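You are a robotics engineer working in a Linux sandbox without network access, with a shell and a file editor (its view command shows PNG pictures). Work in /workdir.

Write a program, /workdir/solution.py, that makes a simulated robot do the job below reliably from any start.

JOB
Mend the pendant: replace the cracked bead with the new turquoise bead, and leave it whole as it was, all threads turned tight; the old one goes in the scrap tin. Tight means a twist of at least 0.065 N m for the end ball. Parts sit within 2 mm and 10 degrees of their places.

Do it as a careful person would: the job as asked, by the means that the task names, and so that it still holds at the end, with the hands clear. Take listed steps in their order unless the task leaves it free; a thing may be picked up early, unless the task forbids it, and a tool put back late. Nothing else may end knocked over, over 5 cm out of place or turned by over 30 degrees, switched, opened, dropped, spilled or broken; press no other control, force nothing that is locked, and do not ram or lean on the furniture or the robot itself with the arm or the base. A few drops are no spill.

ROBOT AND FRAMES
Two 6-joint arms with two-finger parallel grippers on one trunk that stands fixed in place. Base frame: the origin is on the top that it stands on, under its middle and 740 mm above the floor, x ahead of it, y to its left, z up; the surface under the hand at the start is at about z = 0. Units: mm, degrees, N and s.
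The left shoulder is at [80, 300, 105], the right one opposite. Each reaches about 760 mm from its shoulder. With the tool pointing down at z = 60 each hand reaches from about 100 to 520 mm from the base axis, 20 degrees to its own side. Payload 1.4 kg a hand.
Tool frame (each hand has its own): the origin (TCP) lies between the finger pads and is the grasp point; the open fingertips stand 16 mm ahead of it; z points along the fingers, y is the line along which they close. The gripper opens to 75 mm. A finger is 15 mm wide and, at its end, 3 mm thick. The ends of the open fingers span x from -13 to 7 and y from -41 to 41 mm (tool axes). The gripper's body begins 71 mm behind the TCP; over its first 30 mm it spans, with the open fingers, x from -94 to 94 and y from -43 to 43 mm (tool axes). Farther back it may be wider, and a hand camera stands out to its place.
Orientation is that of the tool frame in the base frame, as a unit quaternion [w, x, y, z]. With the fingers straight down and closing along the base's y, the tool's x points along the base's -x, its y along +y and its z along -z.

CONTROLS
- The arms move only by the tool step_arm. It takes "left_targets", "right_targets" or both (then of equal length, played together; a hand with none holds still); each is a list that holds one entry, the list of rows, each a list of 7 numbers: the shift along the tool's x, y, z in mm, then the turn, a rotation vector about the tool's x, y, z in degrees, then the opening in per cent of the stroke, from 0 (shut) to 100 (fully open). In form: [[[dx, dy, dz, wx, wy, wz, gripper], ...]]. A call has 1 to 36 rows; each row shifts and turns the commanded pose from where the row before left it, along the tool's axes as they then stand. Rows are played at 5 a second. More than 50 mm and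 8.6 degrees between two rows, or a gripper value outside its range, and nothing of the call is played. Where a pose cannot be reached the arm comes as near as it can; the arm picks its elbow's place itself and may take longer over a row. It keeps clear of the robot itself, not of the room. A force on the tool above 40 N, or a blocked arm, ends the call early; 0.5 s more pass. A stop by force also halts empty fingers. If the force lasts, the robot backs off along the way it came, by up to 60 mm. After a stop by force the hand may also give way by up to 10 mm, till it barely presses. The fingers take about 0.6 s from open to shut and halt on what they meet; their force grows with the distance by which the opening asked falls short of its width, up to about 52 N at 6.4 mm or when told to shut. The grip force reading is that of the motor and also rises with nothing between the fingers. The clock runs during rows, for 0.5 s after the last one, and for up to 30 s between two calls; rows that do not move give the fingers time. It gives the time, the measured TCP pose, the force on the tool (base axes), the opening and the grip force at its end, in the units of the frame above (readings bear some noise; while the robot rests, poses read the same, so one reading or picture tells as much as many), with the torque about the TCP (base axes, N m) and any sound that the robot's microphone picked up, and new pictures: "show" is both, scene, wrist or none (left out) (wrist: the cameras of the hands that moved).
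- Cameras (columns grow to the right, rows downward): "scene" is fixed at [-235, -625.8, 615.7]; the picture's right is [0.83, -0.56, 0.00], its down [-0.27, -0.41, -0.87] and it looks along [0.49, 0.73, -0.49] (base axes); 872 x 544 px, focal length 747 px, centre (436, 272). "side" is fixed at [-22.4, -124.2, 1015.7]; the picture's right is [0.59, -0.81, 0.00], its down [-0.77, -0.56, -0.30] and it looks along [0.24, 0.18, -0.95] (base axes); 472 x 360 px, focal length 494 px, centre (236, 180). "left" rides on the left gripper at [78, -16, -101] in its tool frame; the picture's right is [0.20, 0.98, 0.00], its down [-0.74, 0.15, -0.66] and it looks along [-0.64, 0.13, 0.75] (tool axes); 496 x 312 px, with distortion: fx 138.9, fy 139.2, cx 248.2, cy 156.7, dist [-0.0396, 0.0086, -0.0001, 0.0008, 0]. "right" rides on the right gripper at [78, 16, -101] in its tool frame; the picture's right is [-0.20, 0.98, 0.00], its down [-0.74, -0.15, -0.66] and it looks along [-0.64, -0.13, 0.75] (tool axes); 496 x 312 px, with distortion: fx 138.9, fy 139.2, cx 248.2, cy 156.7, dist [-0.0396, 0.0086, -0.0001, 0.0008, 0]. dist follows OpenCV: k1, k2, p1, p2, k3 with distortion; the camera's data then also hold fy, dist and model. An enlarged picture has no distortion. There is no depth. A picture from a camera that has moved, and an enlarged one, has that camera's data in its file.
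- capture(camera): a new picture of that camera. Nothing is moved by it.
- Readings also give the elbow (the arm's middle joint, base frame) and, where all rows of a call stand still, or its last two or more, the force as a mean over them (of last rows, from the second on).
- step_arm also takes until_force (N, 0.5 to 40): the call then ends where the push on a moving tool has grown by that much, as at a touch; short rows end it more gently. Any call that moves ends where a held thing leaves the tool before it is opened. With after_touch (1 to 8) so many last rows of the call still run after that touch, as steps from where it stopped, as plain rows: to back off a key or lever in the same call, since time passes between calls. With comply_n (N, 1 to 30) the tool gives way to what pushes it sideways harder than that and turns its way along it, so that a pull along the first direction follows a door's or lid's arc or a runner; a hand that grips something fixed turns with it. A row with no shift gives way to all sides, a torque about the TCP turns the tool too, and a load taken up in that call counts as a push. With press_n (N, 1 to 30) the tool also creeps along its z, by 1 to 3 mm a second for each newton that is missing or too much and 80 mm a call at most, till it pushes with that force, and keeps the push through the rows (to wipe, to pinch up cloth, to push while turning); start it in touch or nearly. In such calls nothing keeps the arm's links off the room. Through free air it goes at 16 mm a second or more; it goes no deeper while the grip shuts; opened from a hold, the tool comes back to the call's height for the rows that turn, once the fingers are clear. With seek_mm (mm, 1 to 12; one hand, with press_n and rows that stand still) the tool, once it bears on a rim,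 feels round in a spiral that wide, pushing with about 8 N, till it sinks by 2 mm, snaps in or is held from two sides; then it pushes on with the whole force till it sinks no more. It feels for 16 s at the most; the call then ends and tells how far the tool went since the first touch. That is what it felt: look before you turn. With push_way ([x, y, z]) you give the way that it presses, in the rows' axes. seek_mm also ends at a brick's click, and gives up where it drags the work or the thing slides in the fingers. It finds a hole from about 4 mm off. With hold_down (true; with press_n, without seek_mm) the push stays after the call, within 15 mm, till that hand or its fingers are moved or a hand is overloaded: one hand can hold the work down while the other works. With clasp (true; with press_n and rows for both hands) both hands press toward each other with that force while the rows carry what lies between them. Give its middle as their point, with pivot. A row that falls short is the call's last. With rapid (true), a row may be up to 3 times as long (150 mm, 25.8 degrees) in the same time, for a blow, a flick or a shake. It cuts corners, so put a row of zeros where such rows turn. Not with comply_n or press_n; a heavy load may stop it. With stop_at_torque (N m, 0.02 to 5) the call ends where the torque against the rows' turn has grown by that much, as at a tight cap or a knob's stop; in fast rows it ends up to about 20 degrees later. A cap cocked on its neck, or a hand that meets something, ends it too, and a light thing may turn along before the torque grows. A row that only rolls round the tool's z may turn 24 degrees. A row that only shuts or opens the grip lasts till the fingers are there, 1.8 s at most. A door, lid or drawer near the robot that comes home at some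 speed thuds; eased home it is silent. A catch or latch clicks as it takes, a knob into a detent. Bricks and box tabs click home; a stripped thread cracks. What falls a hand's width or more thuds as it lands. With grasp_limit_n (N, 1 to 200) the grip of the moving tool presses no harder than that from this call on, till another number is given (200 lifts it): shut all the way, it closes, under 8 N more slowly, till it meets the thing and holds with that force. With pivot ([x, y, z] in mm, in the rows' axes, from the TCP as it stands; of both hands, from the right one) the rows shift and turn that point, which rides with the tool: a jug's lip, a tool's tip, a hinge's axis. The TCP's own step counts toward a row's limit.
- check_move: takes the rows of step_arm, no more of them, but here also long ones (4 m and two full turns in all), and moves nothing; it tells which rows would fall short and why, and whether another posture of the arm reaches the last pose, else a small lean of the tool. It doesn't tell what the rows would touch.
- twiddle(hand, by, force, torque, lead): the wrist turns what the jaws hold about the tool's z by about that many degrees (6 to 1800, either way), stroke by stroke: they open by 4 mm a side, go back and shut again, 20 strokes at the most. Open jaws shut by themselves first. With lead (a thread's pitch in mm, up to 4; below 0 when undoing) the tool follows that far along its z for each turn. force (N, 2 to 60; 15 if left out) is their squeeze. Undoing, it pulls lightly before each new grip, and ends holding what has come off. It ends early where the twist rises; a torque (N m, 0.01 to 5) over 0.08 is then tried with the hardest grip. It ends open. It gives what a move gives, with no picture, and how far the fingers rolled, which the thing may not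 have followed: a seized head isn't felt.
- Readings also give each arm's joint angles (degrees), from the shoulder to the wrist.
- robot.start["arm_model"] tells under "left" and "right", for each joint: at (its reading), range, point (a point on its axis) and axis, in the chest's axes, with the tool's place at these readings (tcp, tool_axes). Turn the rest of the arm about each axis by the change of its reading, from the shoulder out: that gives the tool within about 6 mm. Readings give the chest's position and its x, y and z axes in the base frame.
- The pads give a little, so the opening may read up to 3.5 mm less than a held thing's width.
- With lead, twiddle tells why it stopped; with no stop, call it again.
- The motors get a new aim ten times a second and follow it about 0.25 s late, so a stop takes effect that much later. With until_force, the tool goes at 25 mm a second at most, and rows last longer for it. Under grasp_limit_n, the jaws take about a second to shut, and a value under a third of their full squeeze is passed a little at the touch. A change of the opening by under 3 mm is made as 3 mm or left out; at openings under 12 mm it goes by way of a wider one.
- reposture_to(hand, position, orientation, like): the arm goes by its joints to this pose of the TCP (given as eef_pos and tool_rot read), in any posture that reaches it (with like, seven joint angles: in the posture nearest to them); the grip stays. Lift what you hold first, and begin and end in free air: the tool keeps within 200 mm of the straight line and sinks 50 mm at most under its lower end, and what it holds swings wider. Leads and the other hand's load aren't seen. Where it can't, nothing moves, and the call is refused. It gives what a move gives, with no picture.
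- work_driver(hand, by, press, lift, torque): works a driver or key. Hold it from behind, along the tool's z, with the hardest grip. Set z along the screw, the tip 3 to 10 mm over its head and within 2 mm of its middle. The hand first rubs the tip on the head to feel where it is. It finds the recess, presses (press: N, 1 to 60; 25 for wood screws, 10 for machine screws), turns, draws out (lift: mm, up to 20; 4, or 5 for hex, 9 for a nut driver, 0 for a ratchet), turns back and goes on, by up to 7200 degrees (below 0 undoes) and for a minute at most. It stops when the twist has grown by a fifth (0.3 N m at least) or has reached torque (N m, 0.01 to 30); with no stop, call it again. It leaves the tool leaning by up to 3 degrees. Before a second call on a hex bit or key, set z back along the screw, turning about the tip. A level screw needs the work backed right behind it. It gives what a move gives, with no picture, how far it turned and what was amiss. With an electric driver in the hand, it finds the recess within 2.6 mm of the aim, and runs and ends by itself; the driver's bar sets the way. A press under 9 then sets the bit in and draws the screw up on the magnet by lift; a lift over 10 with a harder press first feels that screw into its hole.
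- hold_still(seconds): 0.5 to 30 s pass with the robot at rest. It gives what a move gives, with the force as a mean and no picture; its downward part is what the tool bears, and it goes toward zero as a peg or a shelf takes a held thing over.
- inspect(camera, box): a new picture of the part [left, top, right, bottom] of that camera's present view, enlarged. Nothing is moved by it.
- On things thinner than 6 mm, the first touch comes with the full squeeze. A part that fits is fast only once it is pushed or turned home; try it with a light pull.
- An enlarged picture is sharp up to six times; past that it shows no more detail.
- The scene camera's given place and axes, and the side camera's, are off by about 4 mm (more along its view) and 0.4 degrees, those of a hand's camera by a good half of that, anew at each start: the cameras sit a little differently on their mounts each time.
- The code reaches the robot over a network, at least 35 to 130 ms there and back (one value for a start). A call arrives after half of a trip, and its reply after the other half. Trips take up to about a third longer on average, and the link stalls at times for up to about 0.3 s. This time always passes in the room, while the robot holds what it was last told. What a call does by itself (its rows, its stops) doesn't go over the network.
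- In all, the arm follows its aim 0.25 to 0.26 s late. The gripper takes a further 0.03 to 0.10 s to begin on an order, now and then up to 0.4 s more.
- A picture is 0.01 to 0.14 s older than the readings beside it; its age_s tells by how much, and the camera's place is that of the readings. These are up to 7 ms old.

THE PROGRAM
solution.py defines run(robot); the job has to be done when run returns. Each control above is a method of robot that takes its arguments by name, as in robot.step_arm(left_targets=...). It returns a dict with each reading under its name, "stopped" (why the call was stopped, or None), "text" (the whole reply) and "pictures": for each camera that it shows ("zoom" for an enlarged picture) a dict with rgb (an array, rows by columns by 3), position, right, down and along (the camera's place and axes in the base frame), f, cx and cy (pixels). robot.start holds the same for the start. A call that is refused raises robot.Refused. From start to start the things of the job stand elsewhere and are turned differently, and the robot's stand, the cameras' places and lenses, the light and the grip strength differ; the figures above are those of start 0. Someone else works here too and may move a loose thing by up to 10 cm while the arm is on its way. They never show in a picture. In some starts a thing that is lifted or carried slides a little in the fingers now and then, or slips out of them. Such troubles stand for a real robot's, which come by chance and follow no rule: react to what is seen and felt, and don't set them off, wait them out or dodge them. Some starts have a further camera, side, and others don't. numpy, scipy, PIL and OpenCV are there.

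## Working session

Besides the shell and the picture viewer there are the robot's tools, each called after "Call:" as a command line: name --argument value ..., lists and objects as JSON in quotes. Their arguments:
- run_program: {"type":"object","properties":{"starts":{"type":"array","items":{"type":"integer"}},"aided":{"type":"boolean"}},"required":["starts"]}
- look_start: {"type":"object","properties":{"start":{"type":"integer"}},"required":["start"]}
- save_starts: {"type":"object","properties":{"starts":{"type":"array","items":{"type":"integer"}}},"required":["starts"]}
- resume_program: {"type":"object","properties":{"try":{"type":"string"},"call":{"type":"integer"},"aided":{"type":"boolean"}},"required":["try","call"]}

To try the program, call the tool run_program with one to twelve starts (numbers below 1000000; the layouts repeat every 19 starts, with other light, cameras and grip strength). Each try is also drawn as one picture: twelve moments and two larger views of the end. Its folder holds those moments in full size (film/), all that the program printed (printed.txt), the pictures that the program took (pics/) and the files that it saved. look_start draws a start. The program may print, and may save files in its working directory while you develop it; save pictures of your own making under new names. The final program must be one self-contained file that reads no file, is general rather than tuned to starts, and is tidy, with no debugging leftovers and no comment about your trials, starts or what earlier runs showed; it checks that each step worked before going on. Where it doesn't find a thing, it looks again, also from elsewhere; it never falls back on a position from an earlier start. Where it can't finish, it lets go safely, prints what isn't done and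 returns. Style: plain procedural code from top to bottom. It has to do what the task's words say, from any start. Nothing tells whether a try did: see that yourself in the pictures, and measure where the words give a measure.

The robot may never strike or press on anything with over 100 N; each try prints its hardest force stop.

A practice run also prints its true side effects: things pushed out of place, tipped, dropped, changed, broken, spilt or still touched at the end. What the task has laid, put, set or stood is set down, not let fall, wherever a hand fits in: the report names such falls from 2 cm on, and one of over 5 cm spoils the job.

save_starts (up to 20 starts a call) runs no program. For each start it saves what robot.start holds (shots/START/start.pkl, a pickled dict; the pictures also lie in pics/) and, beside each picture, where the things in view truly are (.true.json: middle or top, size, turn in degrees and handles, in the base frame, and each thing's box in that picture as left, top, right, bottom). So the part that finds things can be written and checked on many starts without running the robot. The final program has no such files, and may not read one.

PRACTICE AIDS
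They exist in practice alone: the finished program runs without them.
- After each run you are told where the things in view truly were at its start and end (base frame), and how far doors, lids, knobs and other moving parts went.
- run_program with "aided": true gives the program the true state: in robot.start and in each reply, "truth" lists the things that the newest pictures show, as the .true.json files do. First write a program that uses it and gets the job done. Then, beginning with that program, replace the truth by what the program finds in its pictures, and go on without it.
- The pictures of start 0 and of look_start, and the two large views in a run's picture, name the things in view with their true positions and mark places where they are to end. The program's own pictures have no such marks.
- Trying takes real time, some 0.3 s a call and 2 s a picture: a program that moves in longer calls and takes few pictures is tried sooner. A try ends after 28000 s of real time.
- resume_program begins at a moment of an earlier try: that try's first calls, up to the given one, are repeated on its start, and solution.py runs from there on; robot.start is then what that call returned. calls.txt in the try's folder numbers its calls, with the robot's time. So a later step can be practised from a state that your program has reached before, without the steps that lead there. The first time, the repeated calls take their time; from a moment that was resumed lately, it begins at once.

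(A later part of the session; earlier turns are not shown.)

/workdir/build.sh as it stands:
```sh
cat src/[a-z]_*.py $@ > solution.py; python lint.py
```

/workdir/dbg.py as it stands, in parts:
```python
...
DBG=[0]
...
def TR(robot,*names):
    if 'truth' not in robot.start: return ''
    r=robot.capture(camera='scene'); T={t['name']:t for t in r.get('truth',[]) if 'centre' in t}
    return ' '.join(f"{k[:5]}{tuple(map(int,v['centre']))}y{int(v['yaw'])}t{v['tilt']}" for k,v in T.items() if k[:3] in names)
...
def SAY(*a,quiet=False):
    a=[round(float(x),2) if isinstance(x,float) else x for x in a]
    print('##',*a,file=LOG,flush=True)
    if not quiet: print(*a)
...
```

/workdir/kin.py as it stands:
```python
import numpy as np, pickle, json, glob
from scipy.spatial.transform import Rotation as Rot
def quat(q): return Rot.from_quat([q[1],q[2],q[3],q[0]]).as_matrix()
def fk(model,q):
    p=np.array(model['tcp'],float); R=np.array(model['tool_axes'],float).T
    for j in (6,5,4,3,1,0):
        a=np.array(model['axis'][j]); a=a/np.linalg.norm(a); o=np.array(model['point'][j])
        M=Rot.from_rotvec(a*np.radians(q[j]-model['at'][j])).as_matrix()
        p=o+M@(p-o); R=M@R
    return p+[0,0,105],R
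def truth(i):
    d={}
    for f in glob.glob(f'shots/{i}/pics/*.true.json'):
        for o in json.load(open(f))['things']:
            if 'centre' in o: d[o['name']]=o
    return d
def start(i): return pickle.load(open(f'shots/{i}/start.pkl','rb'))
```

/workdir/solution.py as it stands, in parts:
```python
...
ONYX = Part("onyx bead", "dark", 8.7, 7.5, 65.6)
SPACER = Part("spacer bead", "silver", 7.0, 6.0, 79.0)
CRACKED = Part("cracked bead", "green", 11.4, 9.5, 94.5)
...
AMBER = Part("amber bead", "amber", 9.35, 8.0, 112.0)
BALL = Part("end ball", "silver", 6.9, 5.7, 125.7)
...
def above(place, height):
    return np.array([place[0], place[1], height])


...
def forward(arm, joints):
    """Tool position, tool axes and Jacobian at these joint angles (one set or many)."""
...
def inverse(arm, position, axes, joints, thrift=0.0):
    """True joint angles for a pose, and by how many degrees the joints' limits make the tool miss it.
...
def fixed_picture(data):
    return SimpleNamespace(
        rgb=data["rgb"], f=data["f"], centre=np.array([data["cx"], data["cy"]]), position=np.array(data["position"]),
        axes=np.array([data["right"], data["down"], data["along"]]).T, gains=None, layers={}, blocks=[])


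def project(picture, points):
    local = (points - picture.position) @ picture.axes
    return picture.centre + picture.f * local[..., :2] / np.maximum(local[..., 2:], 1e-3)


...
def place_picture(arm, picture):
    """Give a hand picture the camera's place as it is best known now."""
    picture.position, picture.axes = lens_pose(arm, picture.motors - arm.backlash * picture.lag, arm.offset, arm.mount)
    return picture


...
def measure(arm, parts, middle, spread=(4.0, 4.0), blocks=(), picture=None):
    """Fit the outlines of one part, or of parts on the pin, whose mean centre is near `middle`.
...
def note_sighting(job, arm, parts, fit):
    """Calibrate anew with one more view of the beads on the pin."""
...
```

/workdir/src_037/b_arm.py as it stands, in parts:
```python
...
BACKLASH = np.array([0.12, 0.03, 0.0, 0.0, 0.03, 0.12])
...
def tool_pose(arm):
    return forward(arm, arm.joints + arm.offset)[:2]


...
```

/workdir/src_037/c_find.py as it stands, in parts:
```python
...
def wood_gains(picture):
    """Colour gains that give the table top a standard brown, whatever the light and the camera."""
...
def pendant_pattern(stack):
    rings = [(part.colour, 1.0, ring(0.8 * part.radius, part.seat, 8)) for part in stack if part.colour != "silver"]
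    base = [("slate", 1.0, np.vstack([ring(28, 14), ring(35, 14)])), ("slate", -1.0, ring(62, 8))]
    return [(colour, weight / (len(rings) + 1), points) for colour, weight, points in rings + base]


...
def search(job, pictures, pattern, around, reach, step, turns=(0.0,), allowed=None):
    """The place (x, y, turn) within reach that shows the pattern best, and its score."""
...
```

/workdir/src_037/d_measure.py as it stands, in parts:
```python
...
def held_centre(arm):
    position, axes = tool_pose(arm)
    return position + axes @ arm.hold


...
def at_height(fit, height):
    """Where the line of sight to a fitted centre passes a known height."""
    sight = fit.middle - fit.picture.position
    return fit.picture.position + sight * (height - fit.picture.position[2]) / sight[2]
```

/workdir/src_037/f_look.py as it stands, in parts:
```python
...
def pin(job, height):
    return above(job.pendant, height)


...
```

View /workdir/runs/037_start105/film.png

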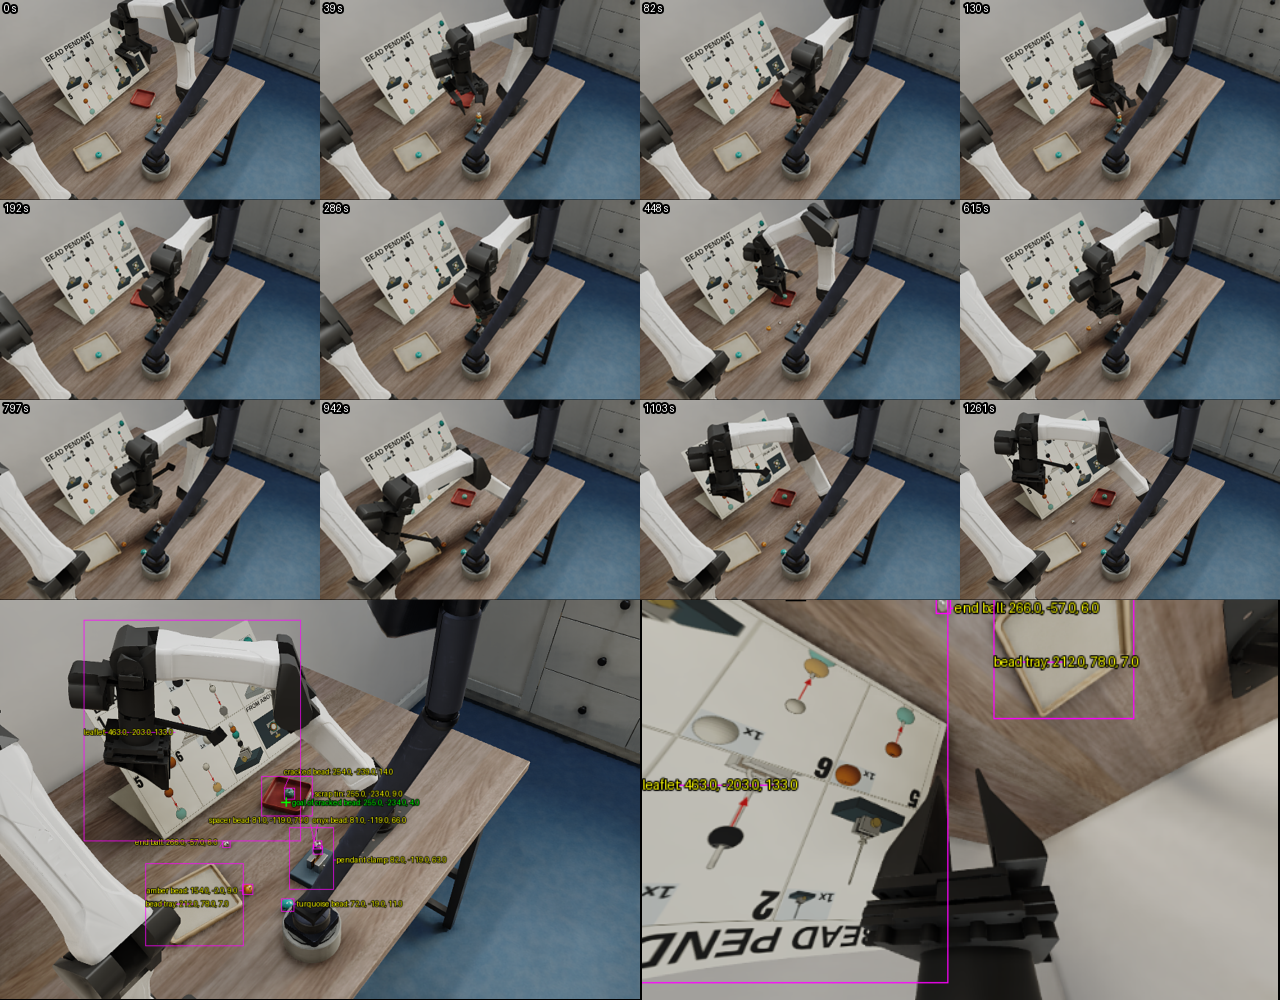

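```bash
cd /workdir; ls runs/037_start105 runs/037_start105/film; ls runs/037_start105/pics | wc -l; ls runs/037_start105/pics | tail -5; sed -n '1,6p' runs/037_start105/calls.txt | cut -c1-300; wc runs/037_start105/calls.txt; grep -n "inspect\|grasp_limit" runs/037_start105/calls.txt | awk -F: '$1>330' | cut -c1-110 | head -120
```

```text
runs/037_start105:
calls.txt
film
film.png
pics
printed.txt
solution.py

runs/037_start105/film:
00_0s.png
01_39s.png
02_82s.png
03_130s.png
04_192s.png
05_286s.png
06_448s.png
07_615s.png
08_797s.png
09_942s.png
10_1103s.png
11_1261s.png
404
884_zoom.png
901_zoom.json
901_zoom.png
903_zoom.json
903_zoom.png
1 6.9 s step_arm
2 6.9 s inspect
3 7.0 s inspect
4 9.0 s step_arm
5 10.6 s step_arm
6 12.1 s step_arm
  846  3384 17556 runs/037_start105/calls.txt
342:342 523.6 s inspect
345:345 525.9 s inspect
369:369 544.5 s inspect
372:372 546.8 s inspect
388:388 559.4 s inspect
391:391 561.7 s inspect
417:417 581.9 s inspect
420:420 584.1 s inspect
441:441 601.2 s inspect
444:444 603.4 s inspect
462:462 617.9 s inspect
465:465 620.3 s inspect
489:489 639.0 s inspect
492:492 641.4 s inspect
513:513 664.2 s inspect
517:517 669.4 s inspect
519:519 671.5 s inspect
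534:534 685.6 s inspect
536:536 686.9 s inspect
545:545 694.1 s inspect
549:549 700.5 s inspect
550:550 700.7 s inspect
552:552 702.3 s inspect
585:585 732.0 s inspect
589:589 737.4 s inspect
591:591 739.6 s inspect
604:604 751.8 s inspect
606:606 753.1 s inspect
614:614 759.5 s inspect
618:618 771.1 s inspect
623:623 781.1 s inspect
624:624 781.3 s inspect
626:626 783.3 s inspect
627:627 783.6 s inspect
629:629 790.6 s inspect
630:630 791.0 s inspect
632:632 796.8 s inspect
633:633 797.1 s inspect
635:635 805.2 s inspect
636:636 805.6 s inspect
638:638 811.3 s inspect
639:639 811.8 s inspect
644:644 816.9 s inspect
645:645 817.1 s inspect
647:647 823.9 s inspect
648:648 824.1 s inspect
651:651 836.9 s inspect
652:652 837.1 s inspect
654:654 844.1 s inspect
655:655 844.3 s inspect
657:657 848.8 s inspect
658:658 849.0 s inspect
660:660 854.0 s inspect
661:661 854.1 s inspect
663:663 858.4 s inspect
665:665 864.9 s inspect
666:666 865.1 s inspect
668:668 870.2 s inspect
670:670 873.8 s inspect
672:672 880.0 s inspect
673:673 880.2 s inspect
675:675 884.8 s inspect
676:676 885.1 s inspect
679:679 897.7 s inspect
680:680 897.9 s inspect
683:683 910.1 s inspect
684:684 910.1 s inspect
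688:688 929.9 s inspect
689:689 930.1 s inspect
691:691 938.1 s inspect
692:692 938.4 s inspect
697:697 945.2 s inspect
698:698 945.4 s inspect
700:700 952.1 s inspect
701:701 952.2 s inspect
705:705 969.6 s inspect
706:706 969.8 s inspect
709:709 981.6 s inspect
710:710 981.8 s inspect
712:712 984.7 s inspect
713:713 984.9 s inspect
715:715 988.5 s inspect
716:716 988.7 s inspect
718:718 992.4 s inspect
719:719 992.6 s inspect
721:721 995.0 s inspect
722:722 995.1 s inspect
724:724 998.2 s inspect
725:725 998.3 s inspect
728:728 1009.1 s inspect
729:729 1009.4 s inspect
733:733 1026.4 s inspect
734:734 1026.6 s inspect
737:737 1037.4 s inspect
738:738 1037.6 s inspect
741:741 1047.4 s inspect
742:742 1047.8 s inspect
744:744 1054.4 s inspect
745:745 1054.7 s inspect
750:750 1062.1 s inspect
751:751 1062.3 s inspect
754:754 1071.4 s inspect
757:757 1085.5 s inspect
758:758 1085.7 s inspect
760:760 1092.4 s inspect
761:761 1092.6 s inspect
763:763 1095.7 s inspect
765:765 1099.9 s inspect
766:766 1100.1 s inspect
768:768 1103.0 s inspect
769:769 1103.2 s inspect
771:771 1107.3 s inspect
772:772 1107.5 s inspect
774:774 1114.4 s inspect
776:776 1120.0 s inspect
777:777 1120.2 s inspect
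779:779 1125.3 s inspect
781:781 1128.3 s inspect
782:782 1128.5 s inspect
787:787 1137.0 s inspect
```

```bash
cd /workdir && cat > pm.py <<'E'
import sys,glob,json,cv2,numpy as np
d='runs/'+sys.argv[1]; t0,t1=map(float,sys.argv[2:4]); c=int(sys.argv[4]); sc=float(sys.argv[5]) if len(sys.argv)>5 else .5
T=[float(l.split()[1]) for l in open(d+'/calls.txt') if 'inspect' in l]
fs=sorted(glob.glob(d+'/pics/*_zoom.png'),key=lambda f:int(f.split('/')[-1].split('_')[0])); assert len(T)==len(fs),(len(T),len(fs))
ims=[]
for t,f in zip(T,fs):
    if t0<=t<=t1:
        im=cv2.resize(cv2.resize(cv2.imread(f),(496,312)),None,fx=sc,fy=sc,interpolation=cv2.INTER_AREA); cv2.putText(im,'%s %.0f'%(f.split('/')[-1][:3],t),(3,14),0,.5,(0,255,255),1); ims.append(im)
while len(ims)%c: ims.append(ims[0]*0)
cv2.imwrite('tmp/a.png',np.vstack([np.hstack(ims[i:i+c]) for i in range(0,len(ims),c)])); print(len(ims))
E
python pm.py 037_start105 440 800 7 0.48
```

```text
56
```

View /workdir/tmp/a.png

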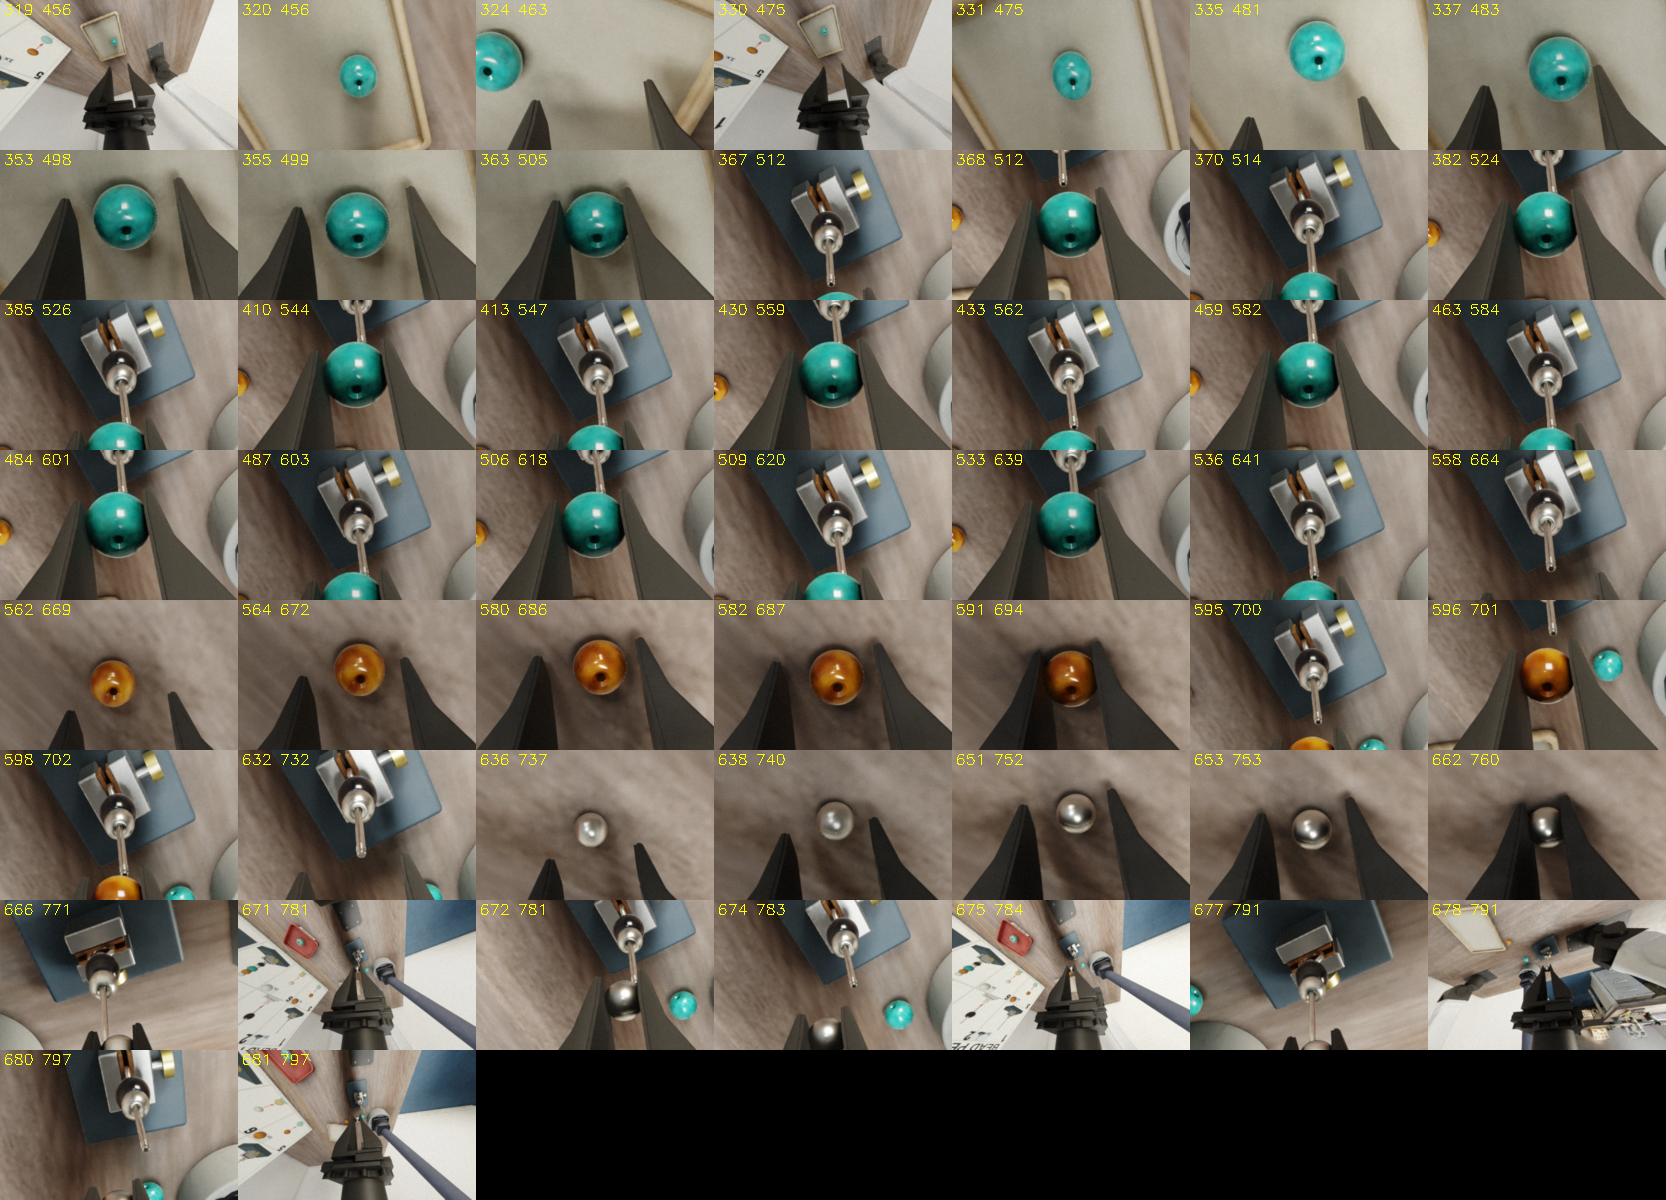

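```bash
cd /workdir && cat > dbg3.py <<'E'
_cal=calibrate
def calibrate(job,arm):
    _cal(job,arm)
    pickle.dump(dict(s=job.sightings,prior=job.prior,tips=arm.tips,pend=job.pendant,arm={k:v for k,v in vars(arm).items() if k not in('robot','reply')}),open('cal.pkl','wb'))
    SAY('cal',len(job.sightings),arm.offset,arm.mount,arm.backlash,job.pendant,quiet=True)
_ms=measure_stack; MS=[0]
def measure_stack(job,arm,parts,spread):
    f=_ms(job,arm,parts,spread)
    if f:
        h=np.mean([p.seat for p in parts])
        SAY('stack',DBG[0]-1,len(parts),f.middle-pin(job,h),'axis',np.degrees(f.axis[:2]),'at',at_height(f,h)[:2],quiet=True)
        if len(parts)<=3:
            pickle.dump(dict(pic={k:v for k,v in vars(f.picture).items() if k!='layers'},mid=f.middle,h=h,tool=tool_pose(arm),hold=arm.hold,held=arm.held and tuple(arm.held),n=len(parts)),open('ms%02d.pkl'%MS[0],'wb')); MS[0]+=1
    return f
E
cat > dbg4.py <<'E'
_top=set_on_pin
def set_on_pin(job,arm,roll,is_on):
    n=[0]
    def ok(d):
        SAY('truth',TR(arm.robot,'pen','tur','spa'),'believed',held_centre(arm),job.pendant)
        n[0]+=1
        if n[0]>1 or is_on(d): raise SystemExit
        return False
    return _top(job,arm,roll,ok)
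_run=run
def run(robot):
    try: _run(robot)
    except SystemExit: pass
E
sh build.sh dbg.py dbg3.py dbg4.py; python pm.py 037_start105 0 100 6 0.5
```

```text
24
```

Call:
run_program --starts '[105]' --aided true

```text
start 105: the program ran to its end; ended at 505 s after 324 calls; force stops 0; side effects: bead new is still touched; picture: runs/038_start105/film.png
truly, at the start (base frame, mm): pendant clamp middle [81.0, -119.0, 63.0], turned -86.0 degrees; onyx bead middle [81.0, -119.0, 66.0], turned -86.0 degrees; spacer bead middle [81.0, -119.0, 79.0], turned -86.0 degrees; turquoise bead middle [190.0, 90.0, 16.0], turned 164.0 degrees; amber bead middle [81.0, -119.0, 112.0], turned -86.0 degrees; end ball middle [81.0, -119.0, 126.0], turned -86.0 degrees; cracked bead middle [81.0, -119.0, 94.0], turned -86.0 degrees; scrap tin top [254.0, -228.0, 4.0], turned -71.0 degrees; scrap tin middle [254.0, -228.0, 9.0], turned -71.0 degrees; leaflet middle [447.0, -184.0, 133.0], turned -88.0 degrees; bead tray middle [212.0, 78.0, 7.0], turned -106.0 degrees
truly, at the end (base frame, mm): pendant clamp middle [81.0, -119.0, 63.0], turned -86.0 degrees; onyx bead middle [81.0, -119.0, 66.0], turned -86.0 degrees; spacer bead middle [81.0, -119.0, 79.0], turned -85.0 degrees; turquoise bead middle [81.0, -118.0, 127.0], turned -108.0 degrees; amber bead middle [206.0, -83.0, 8.0], turned -97.0 degrees; end ball middle [177.0, -128.0, 6.0], turned 165.0 degrees; cracked bead middle [253.0, -229.0, 14.0], turned -143.0 degrees; scrap tin top [254.0, -228.0, 4.0], turned -71.0 degrees; scrap tin middle [254.0, -228.0, 9.0], turned -71.0 degrees; bead tray middle [212.0, 78.0, 7.0], turned -106.0 degrees; leaflet middle [447.0, -184.0, 133.0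], turned -88.0 degrees
truth penda(81, -119, 63)y-86t0 space(81, -119, 79)y-85t0 turqu(81, -118, 127)y-108t6 believed [  74.56 -110.55  126.3 ] [  75.29 -109.84]
```

View /workdir/tmp/a.png

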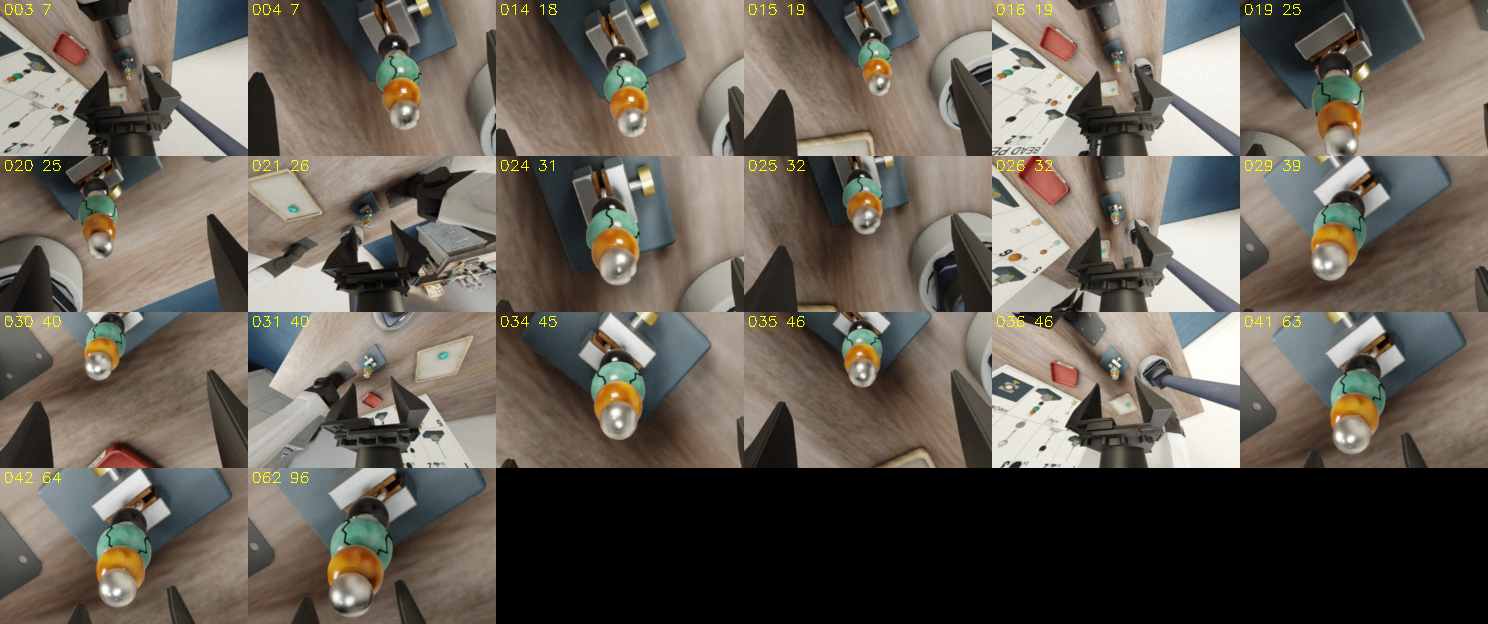

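```bash
cd /workdir; grep "^## \(cal\|stack\|hold \|pin\|take\)" runs/038_start105/moves.txt | grep -v "hold fit" | cut -c1-190 | awk 'NR<16 || NR>24'; cat runs/037_start105/pics/370_zoom.json; ls runs/038_start105/pics | sort -n | tail -8
```

```text
## stack 0 2 [-1.5  -4.15  6.18] axis [-3.6  -4.22] at [ 84.64 -96.48]
## cal 1 [-0.07  1.01  0.67 -0.84  0.09  0.  ] [-0.04 -0.01  0.08 -0.    0.    0.  ] [0.12 0.03 0.   0.   0.03 0.12] [ 84.34 -99.86]
## stack 1 5 [ 0.19  1.62 -6.86] axis [-0.17  0.96] at [  83.45 -101.82]
## cal 2 [-0.27 -4.46  3.8   0.76 -0.09 -0.2 ] [-0.07 -0.01  0.11 -0.01  0.02 -0.  ] [ 0.12  0.03  0.   -0.    0.03  0.12] [  81.54 -121.09]
## stack 2 5 [1.91 7.48 4.69] axis [-0.35 -1.83] at [  81.3  -112.67]
## cal 3 [-0.79 -3.87  4.01  0.95 -0.54  0.49] [-2.72  1.5   0.05 -0.16 -0.36 -0.14] [ 0.11  0.03 -0.09  0.03  0.03  0.12] [  79.16 -118.92]
## stack 3 5 [ 0.7  -0.03  3.24] axis [-2.4  -3.86] at [  79.85 -117.43]
## cal 4 [-1.   -0.92  2.11  0.53 -1.33  0.57] [-1.85  1.95 -0.09 -0.21 -0.15 -0.16] [ 0.1   0.03 -0.05  0.06  0.06  0.12] [  77.29 -109.87]
## stack 4 5 [ 1.8  -0.01 -2.3 ] axis [-2.94 -1.58] at [  78.07 -109.44]
## cal 5 [-1.59 -0.19  1.48  1.35 -2.37  0.54] [-2.03  2.02 -0.18  0.13  0.   -0.16] [ 0.09  0.03 -0.05  0.04  0.08  0.12] [  75.83 -111.12]
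## stack 5 5 [-0.26  0.03  1.39] axis [-1.58 -1.76] at [  75.98 -110.58]
## cal 6 [-1.63  0.61  0.99  1.65 -2.61  0.28] [-2.3   1.8  -0.29  0.1   0.1  -0.15] [ 0.09  0.02 -0.04  0.06  0.1   0.12] [  75.22 -110.5 ]
## cal 6 [-1.75  0.77  1.09  1.45 -2.78  1.24] [-1.98  0.8  -1.29 -0.08  0.03  0.17] [ 0.06  0.02 -0.05  0.06  0.04  0.12] [  75.48 -110.07]
## stack 6 4 [-0.74  0.48  0.34] axis [-1.22 -0.3 ] at [  74.88 -109.67]
## stack 7 4 [-0.11  0.08  0.32] axis [-1.26 -0.31] at [  74.9  -109.66]
## stack 18 4 [-0.3  -0.81  0.81] axis [-1.03 -1.23] at [  75.41 -110.57]
## stack 19 4 [-0.59 -0.95  0.4 ] axis [-1.01 -1.35] at [  74.93 -111.32]
## take amber bead 15.0 0.0 41.22 [  74.93 -111.32  112.  ]
## hold amber bead 112.0 [-0.09  0.05  8.33] was [ 0.3  -0.    8.32] size 9.67 y 8.63 17.8
## hold amber bead None [-0.27 -0.16  8.33] was [-0.09  0.05  8.33] size 10.83 y 7.32 17.8
## stack 23 3 [0.15 1.02 0.73] axis [-1.11 -1.41] at [  75.22 -109.98]
## stack 24 3 [ 0.03 -0.84 -0.21] axis [-0.98 -1.22] at [  75.2  -110.93]
## stack 25 3 [-0.66 -0.68 -0.24] axis [-1.07 -1.24] at [  74.47 -111.74]
## take cracked bead 7.5 0.0 24.3 [  74.47 -111.74   94.5 ]
## hold cracked bead 94.5 [-1.48  0.13  8.72] was [-0.84 -0.    8.72] size 8.47 y 9.59 21.6
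## hold cracked bead None [-1.49  0.1   8.72] was [-1.48  0.13  8.72] size 8.51 y 9.39 21.6
## take turquoise bead 90.0 0.0 23.41 [183.82  96.96  17.34]
## hold turquoise bead None [-1.51  0.    9.52] was [-0.31  0.    8.04] size 10.67 y 9.52 21.4
## stack 35 2 [ 1.57  3.25 -2.42] axis [-1.4  -0.06] at [  75.5  -109.41]
## hold turquoise bead None [-1.75  0.    9.9 ] was [-1.51  0.    9.52] size 10.64 y 9.9 21.4
## stack 37 2 [ 0.44  0.66 -2.74] axis [-1.32 -0.02] at [  75.29 -109.84]
## pin turquoise bead [0, 0, 0] [0.91 0.46 8.2 ]
{"position": [56.7, -181.4, 252.3], "right": [-0.9432, 0.332, 0.0085], "down": [0.2502, 0.6937, 0.6754], "along": [0.2183, 0.6392, -0.7374], "f": 820.2, "cx": 252.3, "cy": 391.8, "age_s": 0.055}342_zoom.json
342_zoom.png
343_zoom.json
343_zoom.png
345_zoom.json
345_zoom.png
363_scene.json
363_scene.png
```

```bash
cd /workdir && cat > /tmp/rc.py <<'E'
import sys,json,pickle,glob; sys.path.insert(0,'/workdir')
import solution as S; from solution import *
S.SAY=lambda *a,**k:None
out=[]
def DBGF(picture,parts,points,edges,match,tint,shine=0):
    im=picture.rgb.copy()
    for u in edges: cv2.circle(im,(int(u[0]),int(u[1])),1,(255,0,0),-1)
    cv2.putText(im,'m%.2f'%match,(4,300),0,.6,(255,255,0),2); out.append(im[:,:,::-1])
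S.DEBUG=DBGF
C=pickle.load(open('runs/038_start105/cal.pkl','rb')); arm=SimpleNamespace(**C['arm'])
def js(run,n):
    j=json.load(open(f'runs/{run}/pics/{n:03d}_zoom.json')); j['rgb']=cv2.imread(f'runs/{run}/pics/{n:03d}_zoom.png')[:,:,::-1].copy(); return fixed_picture(j)
p0=js('038_start105',4); P,R,_=forward(arm,C['s'][0].motors); lens=(p0.position-P)@R; LA=R.T@p0.axes
print(lens)
def load(run,n,lag):
    p=js(run,n); R=Rotation.from_matrix(p.axes@LA.T).as_matrix(); off=arm.offset; arm.offset=np.zeros(6); lim=arm.limits; arm.limits=lim+[-30,30]
    best=min((inverse(arm,p.position-R@lens,R,s.motors) for s in C['s']),key=lambda r:r[1]); arm.offset=off; arm.limits=lim
    p.motors,p.lag,p.gains=best[0],lag,arm.gains; return place_picture(arm,p)
ST_=[ONYX,SPACER,CRACKED,AMBER,BALL]
def setjoints(p): arm.joints=p.motors-arm.backlash*p.lag
for run in ('038_start105','037_start105'):
    arm.offset,arm.mount,arm.backlash=C['arm']['offset'],C['arm']['mount'],C['arm']['backlash']; arm.gap=75
    job=SimpleNamespace(prior=C['prior'],sightings=[],calibrated=False,pendant=C['pend']); fits=[]
    for k,n in enumerate((4,14,19,24,29,34)):
        p=load(run,n,C['s'][k].lag); setjoints(p); parts=[CRACKED,AMBER] if k==0 else ST_
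        f=measure(arm,parts,pin(job,np.mean([q.seat for q in parts])),(7,8),picture=p)
        print(run,n,p.motors,f.middle,np.degrees(f.axis[:2])); fits.append((parts,f))
    for parts,f in fits: note_sighting(job,arm,parts,f)
    print(arm.offset,arm.mount,job.pendant)
    arm.gap=21.4
    for n in ((342,345) if run[2]=='8' else (367,370,385,413,595,598)):
        p=load(run,n,np.zeros(6)); setjoints(p)
        f=measure(arm,ST_[:2],pin(job,72.3),(6,8),picture=p); t=at_height(f,72.3)
        print(n,f.middle,t,'tool',tool_pose(arm)[0])
        u=project(p,above(t,125.)); im=np.ascontiguousarray(out[-1]); cv2.circle(im,(int(u[0]),int(u[1])),3,(0,255,0),-1); out[-1]=im
o=[out[i] for i in (6,7,14,15,16,17,18,19)]+[out[i] for i in (8,9,10,11)]
cv2.imwrite('tmp/a.png',np.vstack([np.hstack(o[i:i+4]) for i in range(0,12,4)]))
E
python /tmp/rc.py
```

```text
[  77.87   16.88 -100.47]
038_start105 4 [ 82.69 -17.31 108.24  86.57  89.7   -0.71] [  76.22 -110.25  103.95] [-0.39 -1.31]
038_start105 14 [ 83.21  -9.55 102.22  86.79  89.54   0.24] [  75.89 -110.03   96.18] [-0.87 -1.32]
038_start105 19 [ 98.03 -16.01 109.04  86.02  90.22 -80.11] [  76.17 -107.61   95.7 ] [-0.14 -0.99]
038_start105 24 [ 88.28  -5.76 101.38  83.2   90.44 -16.94] [  76.46 -110.23   96.4 ] [-0.43 -1.38]
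038_start105 29 [ 72.6  -15.99 109.23  85.2   91.68  81.54] [  74.96 -110.27   94.72] [-1.04 -0.44]
038_start105 34 [ 83.27  -8.01 103.22  82.13  92.6   15.61] [  75.06 -110.16   95.51] [-0.96 -1.19]
[-2.07  2.46 -0.06  2.11 -3.47  1.94] [-1.87  0.42 -1.17 -0.22 -0.04  0.12] [  74.02 -107.56]
342 [  73.66 -106.81   69.69] [  73.11 -107.75   72.3 ] tool [  73.8  -111.29  162.41]
345 [  73.82 -106.58   69.23] [  73.13 -107.73   72.3 ] tool [  73.94 -109.61  149.37]
037_start105 4 [ 82.36 -17.15 108.19  86.63  89.66  -0.7 ] [  76.15 -109.82  103.31] [-0.39 -1.1 ]
037_start105 14 [ 81.72 -17.15 104.33  86.33  88.84   0.47] [  76.83 -108.48   95.49] [-0.78 -1.48]
037_start105 19 [ 93.58 -15.21 108.58  86.8   88.7  -74.49] [  76.76 -108.39   94.93] [-0.22 -0.87]
037_start105 24 [ 83.98  -3.74 100.39  85.02  88.13  -8.98] [  75.98 -110.82   95.52] [-0.46 -1.36]
037_start105 29 [ 67.45 -14.92 108.75  85.67  88.79  86.68] [  74.83 -110.29   94.86] [-0.56 -0.3 ]
037_start105 34 [ 78.62  -6.39 102.72  83.19  89.02  19.71] [  74.75 -111.52   95.46] [-0.61 -0.82]
[-1.96  2.49 -0.17  2.19 -3.29  2.28] [-1.86  0.37 -1.21 -0.24 -0.04  0.11] [  74.5  -107.69]
367 [  74.34 -107.73   69.88] [  74.02 -108.58   72.3 ] tool [  74.23 -108.53  160.15]
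370 [  75.17 -107.61   69.96] [  74.89 -108.48   72.3 ] tool [  78.29 -109.32  149.13]
385 [  74.95 -107.96   70.27] [  74.73 -108.71   72.3 ] tool [  80.67 -109.57  146.3 ]
413 [  74.45 -108.17   70.22] [  74.22 -108.94   72.3 ] tool [  79.53 -108.95  147.17]
595 [  73.72 -108.64   70.55] [  73.52 -109.25   72.3 ] tool [  78.61 -109.32  157.69]
598 [  74.6  -107.69   70.51] [  74.38 -108.36   72.3 ] tool [  78.81 -107.65  145.42]
```

View /workdir/tmp/a.png

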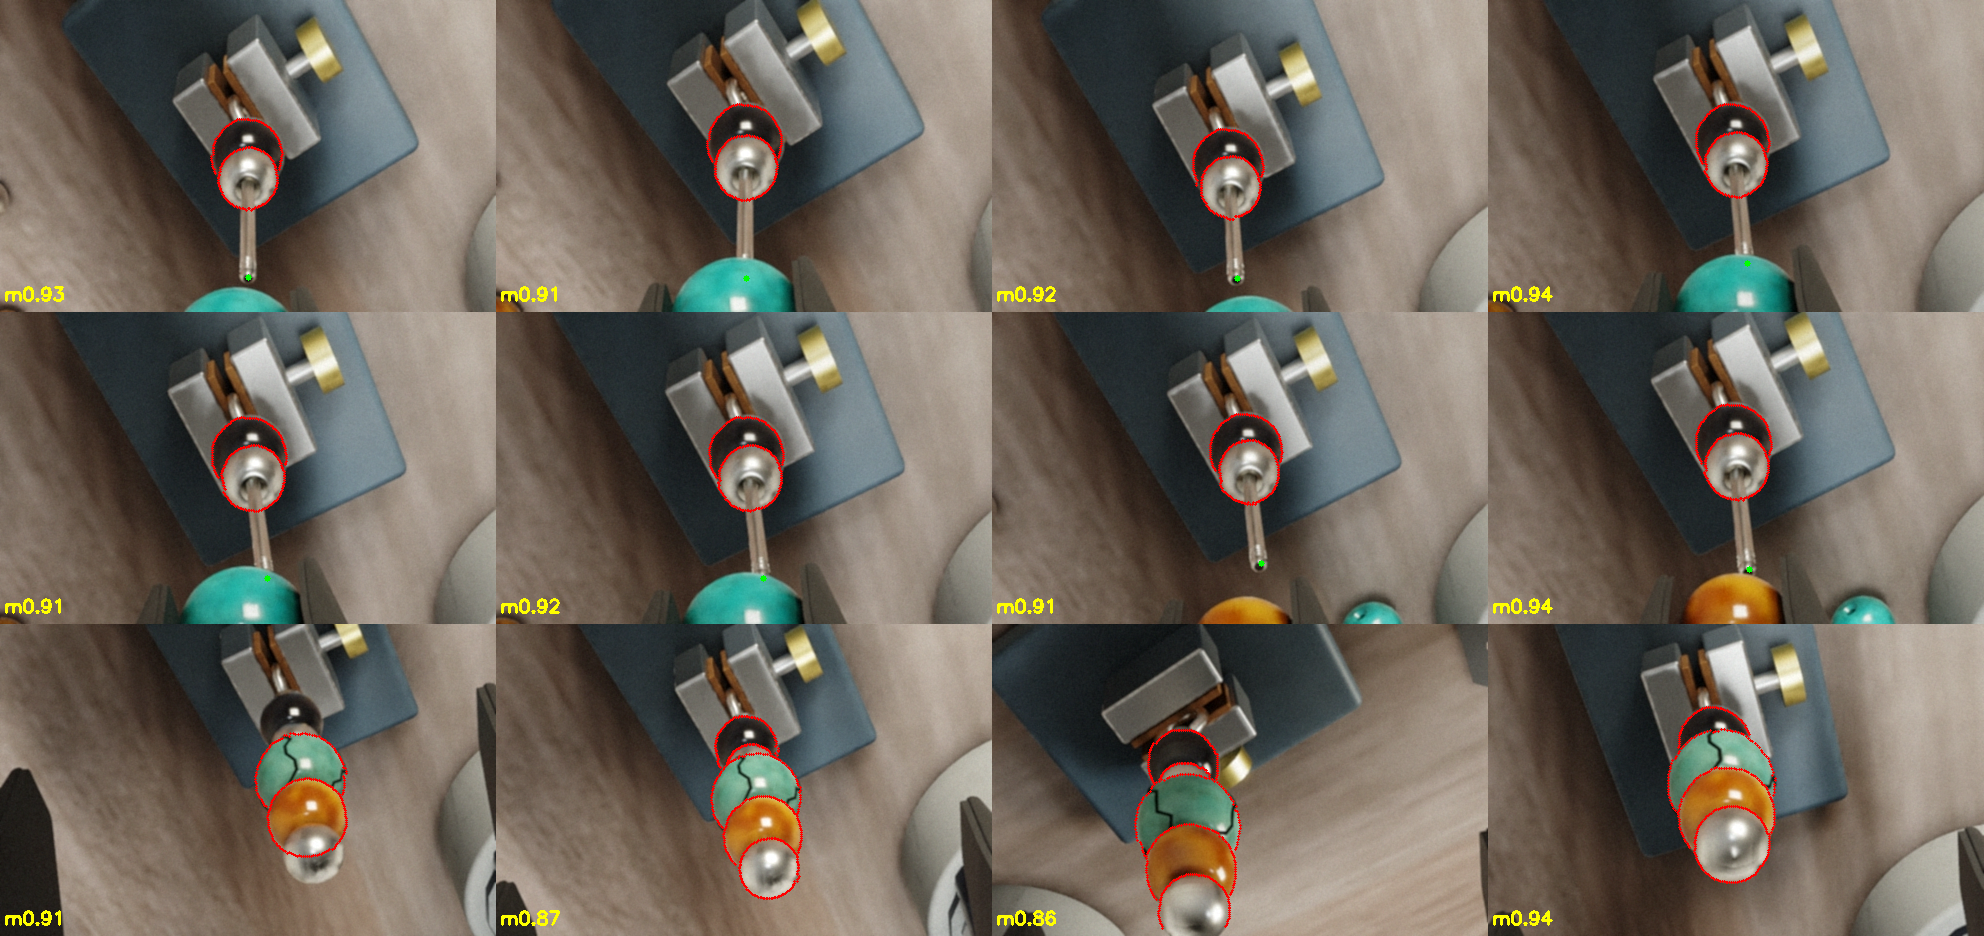

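```bash
cd /workdir && cat > /tmp/rc2.py <<'E'
exec(open('/tmp/rc.py').read().split('for run in')[0])
import kin
for run in ('038_start105','037_start105'):
    arm.offset,arm.mount,arm.backlash=np.zeros(6),np.zeros(6),BACKLASH; arm.gap=75; tips=arm.tips; arm.tips=[]; arm.held=None
    job=SimpleNamespace(sightings=[],calibrated=False,pendant=np.array([81.,-119]),leaflet=None,stack=ST_)
    v=load(run,3,C['s'][0].lag); setjoints(v); arm.gains=v.gains=wood_gains(v)
    found,score=search(job,[v],pendant_pattern(ST_),job.pendant,160,4); job.pendant=found[:2]; print(found,score)
    for k,n in enumerate((4,14,19,24,29,34)):
        p=load(run,n,C['s'][k].lag); setjoints(p); parts=[CRACKED,AMBER] if k==0 else ST_
        f=measure(arm,parts,pin(job,np.mean([q.seat for q in parts])),(7,8) if k else (9,16),picture=p)
        if k==0: job.prior=np.r_[arm.offset,arm.mount,arm.backlash,job.pendant]
        if not f: print('none'); continue
        print(run,n,f.middle-pin(job,np.mean([q.seat for q in parts])),np.degrees(f.axis[:2]),end=' ')
        note_sighting(job,arm,parts,f); print(arm.offset,arm.mount,job.pendant)
    arm.tips=tips; calibrate(job,arm); print(arm.offset,arm.mount,job.pendant)
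cv2.imwrite('tmp/a.png',np.vstack([np.hstack(out[i:i+3]) for i in (6,9)]))
E
python /tmp/rc2.py
```

```text
[  77.87   16.88 -100.47]
[ 84.5 -96.5   0. ] 0.3758712594905278
038_start105 4 [-0.92 -4.65  5.81] [-3.52 -4.21] [-0.03  0.97  0.61 -0.86  0.03  0.  ] [-0.04 -0.    0.08 -0.    0.   -0.  ] [ 84.06 -99.2 ]
038_start105 14 [-0.55  1.26 -5.84] [-0.08  0.6 ] [-0.16 -3.71  3.33  0.69 -0.01 -1.32] [-0.08  0.    0.09 -0.01  0.02 -0.01] [  81.74 -118.68]
038_start105 19 [7.75 4.95 4.22] [ 1.09 -0.04] [-0.07 -2.41  2.94 -0.11  0.08 -1.16] [-4.49  0.01  0.04 -0.01 -0.16 -0.04] [  82.94 -108.12]
038_start105 24 [0.76 2.09 1.51] [-2.92 -3.85] [-0.36  0.1   1.15 -0.37 -0.84 -0.9 ] [-2.51 -0.03 -0.36  0.   -0.05 -0.03] [  81.53 -100.04]
038_start105 29 [-0.59 -5.32 -1.45] [-3.59 -2.27] [-1.49  2.66 -0.88  0.03 -2.36  0.37] [-1.53  1.   -0.36  0.42  0.23 -0.09] [ 79.76 -95.51]
038_start105 34 [-0.43 -0.53 -0.95] [-1.9  -2.18] [-1.7   3.21 -1.35  0.71 -2.78  0.17] [-2.15  0.93 -0.31  0.38  0.36 -0.09] [ 78.63 -96.89]
[-1.55  2.92 -0.81  0.55 -2.6  -0.47] [-2.62  1.49 -1.61  0.16  0.34  0.32] [ 78.48 -98.27]
[  98. -100.    0.] 0.3717186136449671
037_start105 4 [-11.56  -5.67   4.18] [-3.28 -2.  ] [-0.82  0.87  0.34 -1.04  0.95 -0.02] [-0.05 -0.06  0.07  0.01  0.    0.  ] [  93.72 -102.58]
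037_start105 14 [-0.67 10.29 -6.9 ] [0.15 2.6 ] [-1.21 -1.93  0.75  0.34  0.14 -8.39] [ 0.2  -0.38 -0.07  0.02 -0.03 -0.01] [  92.01 -103.6 ]
none
037_start105 24 [ 2.53 -1.94  4.59] [-1.67 -2.81] [-1.14  2.3  -1.78  0.82  0.09 -6.02] [-0.38 -0.62 -0.23  0.02 -0.1   0.01] [ 93.18 -95.92]
037_start105 29 [-1.73  3.8  -4.78] [ 0.26 -0.26] [-1.19  3.93 -3.53  1.11 -0.13 -6.93] [-1.67 -0.89 -0.26  0.08 -0.25  0.01] [ 94.08 -87.24]
037_start105 34 [ 1.85 -7.01  3.55] [-3.34 -2.85] [-1.23  3.53 -3.01  1.82 -0.52 -6.14] [-3.18 -0.7   0.25  0.   -0.22 -0.01] [ 91.11 -92.61]
[-1.25  4.78 -3.92  1.55 -0.16 -7.5 ] [-1.39  0.63 -0.82 -0.15 -0.29  0.21] [ 92.75 -88.16]
```

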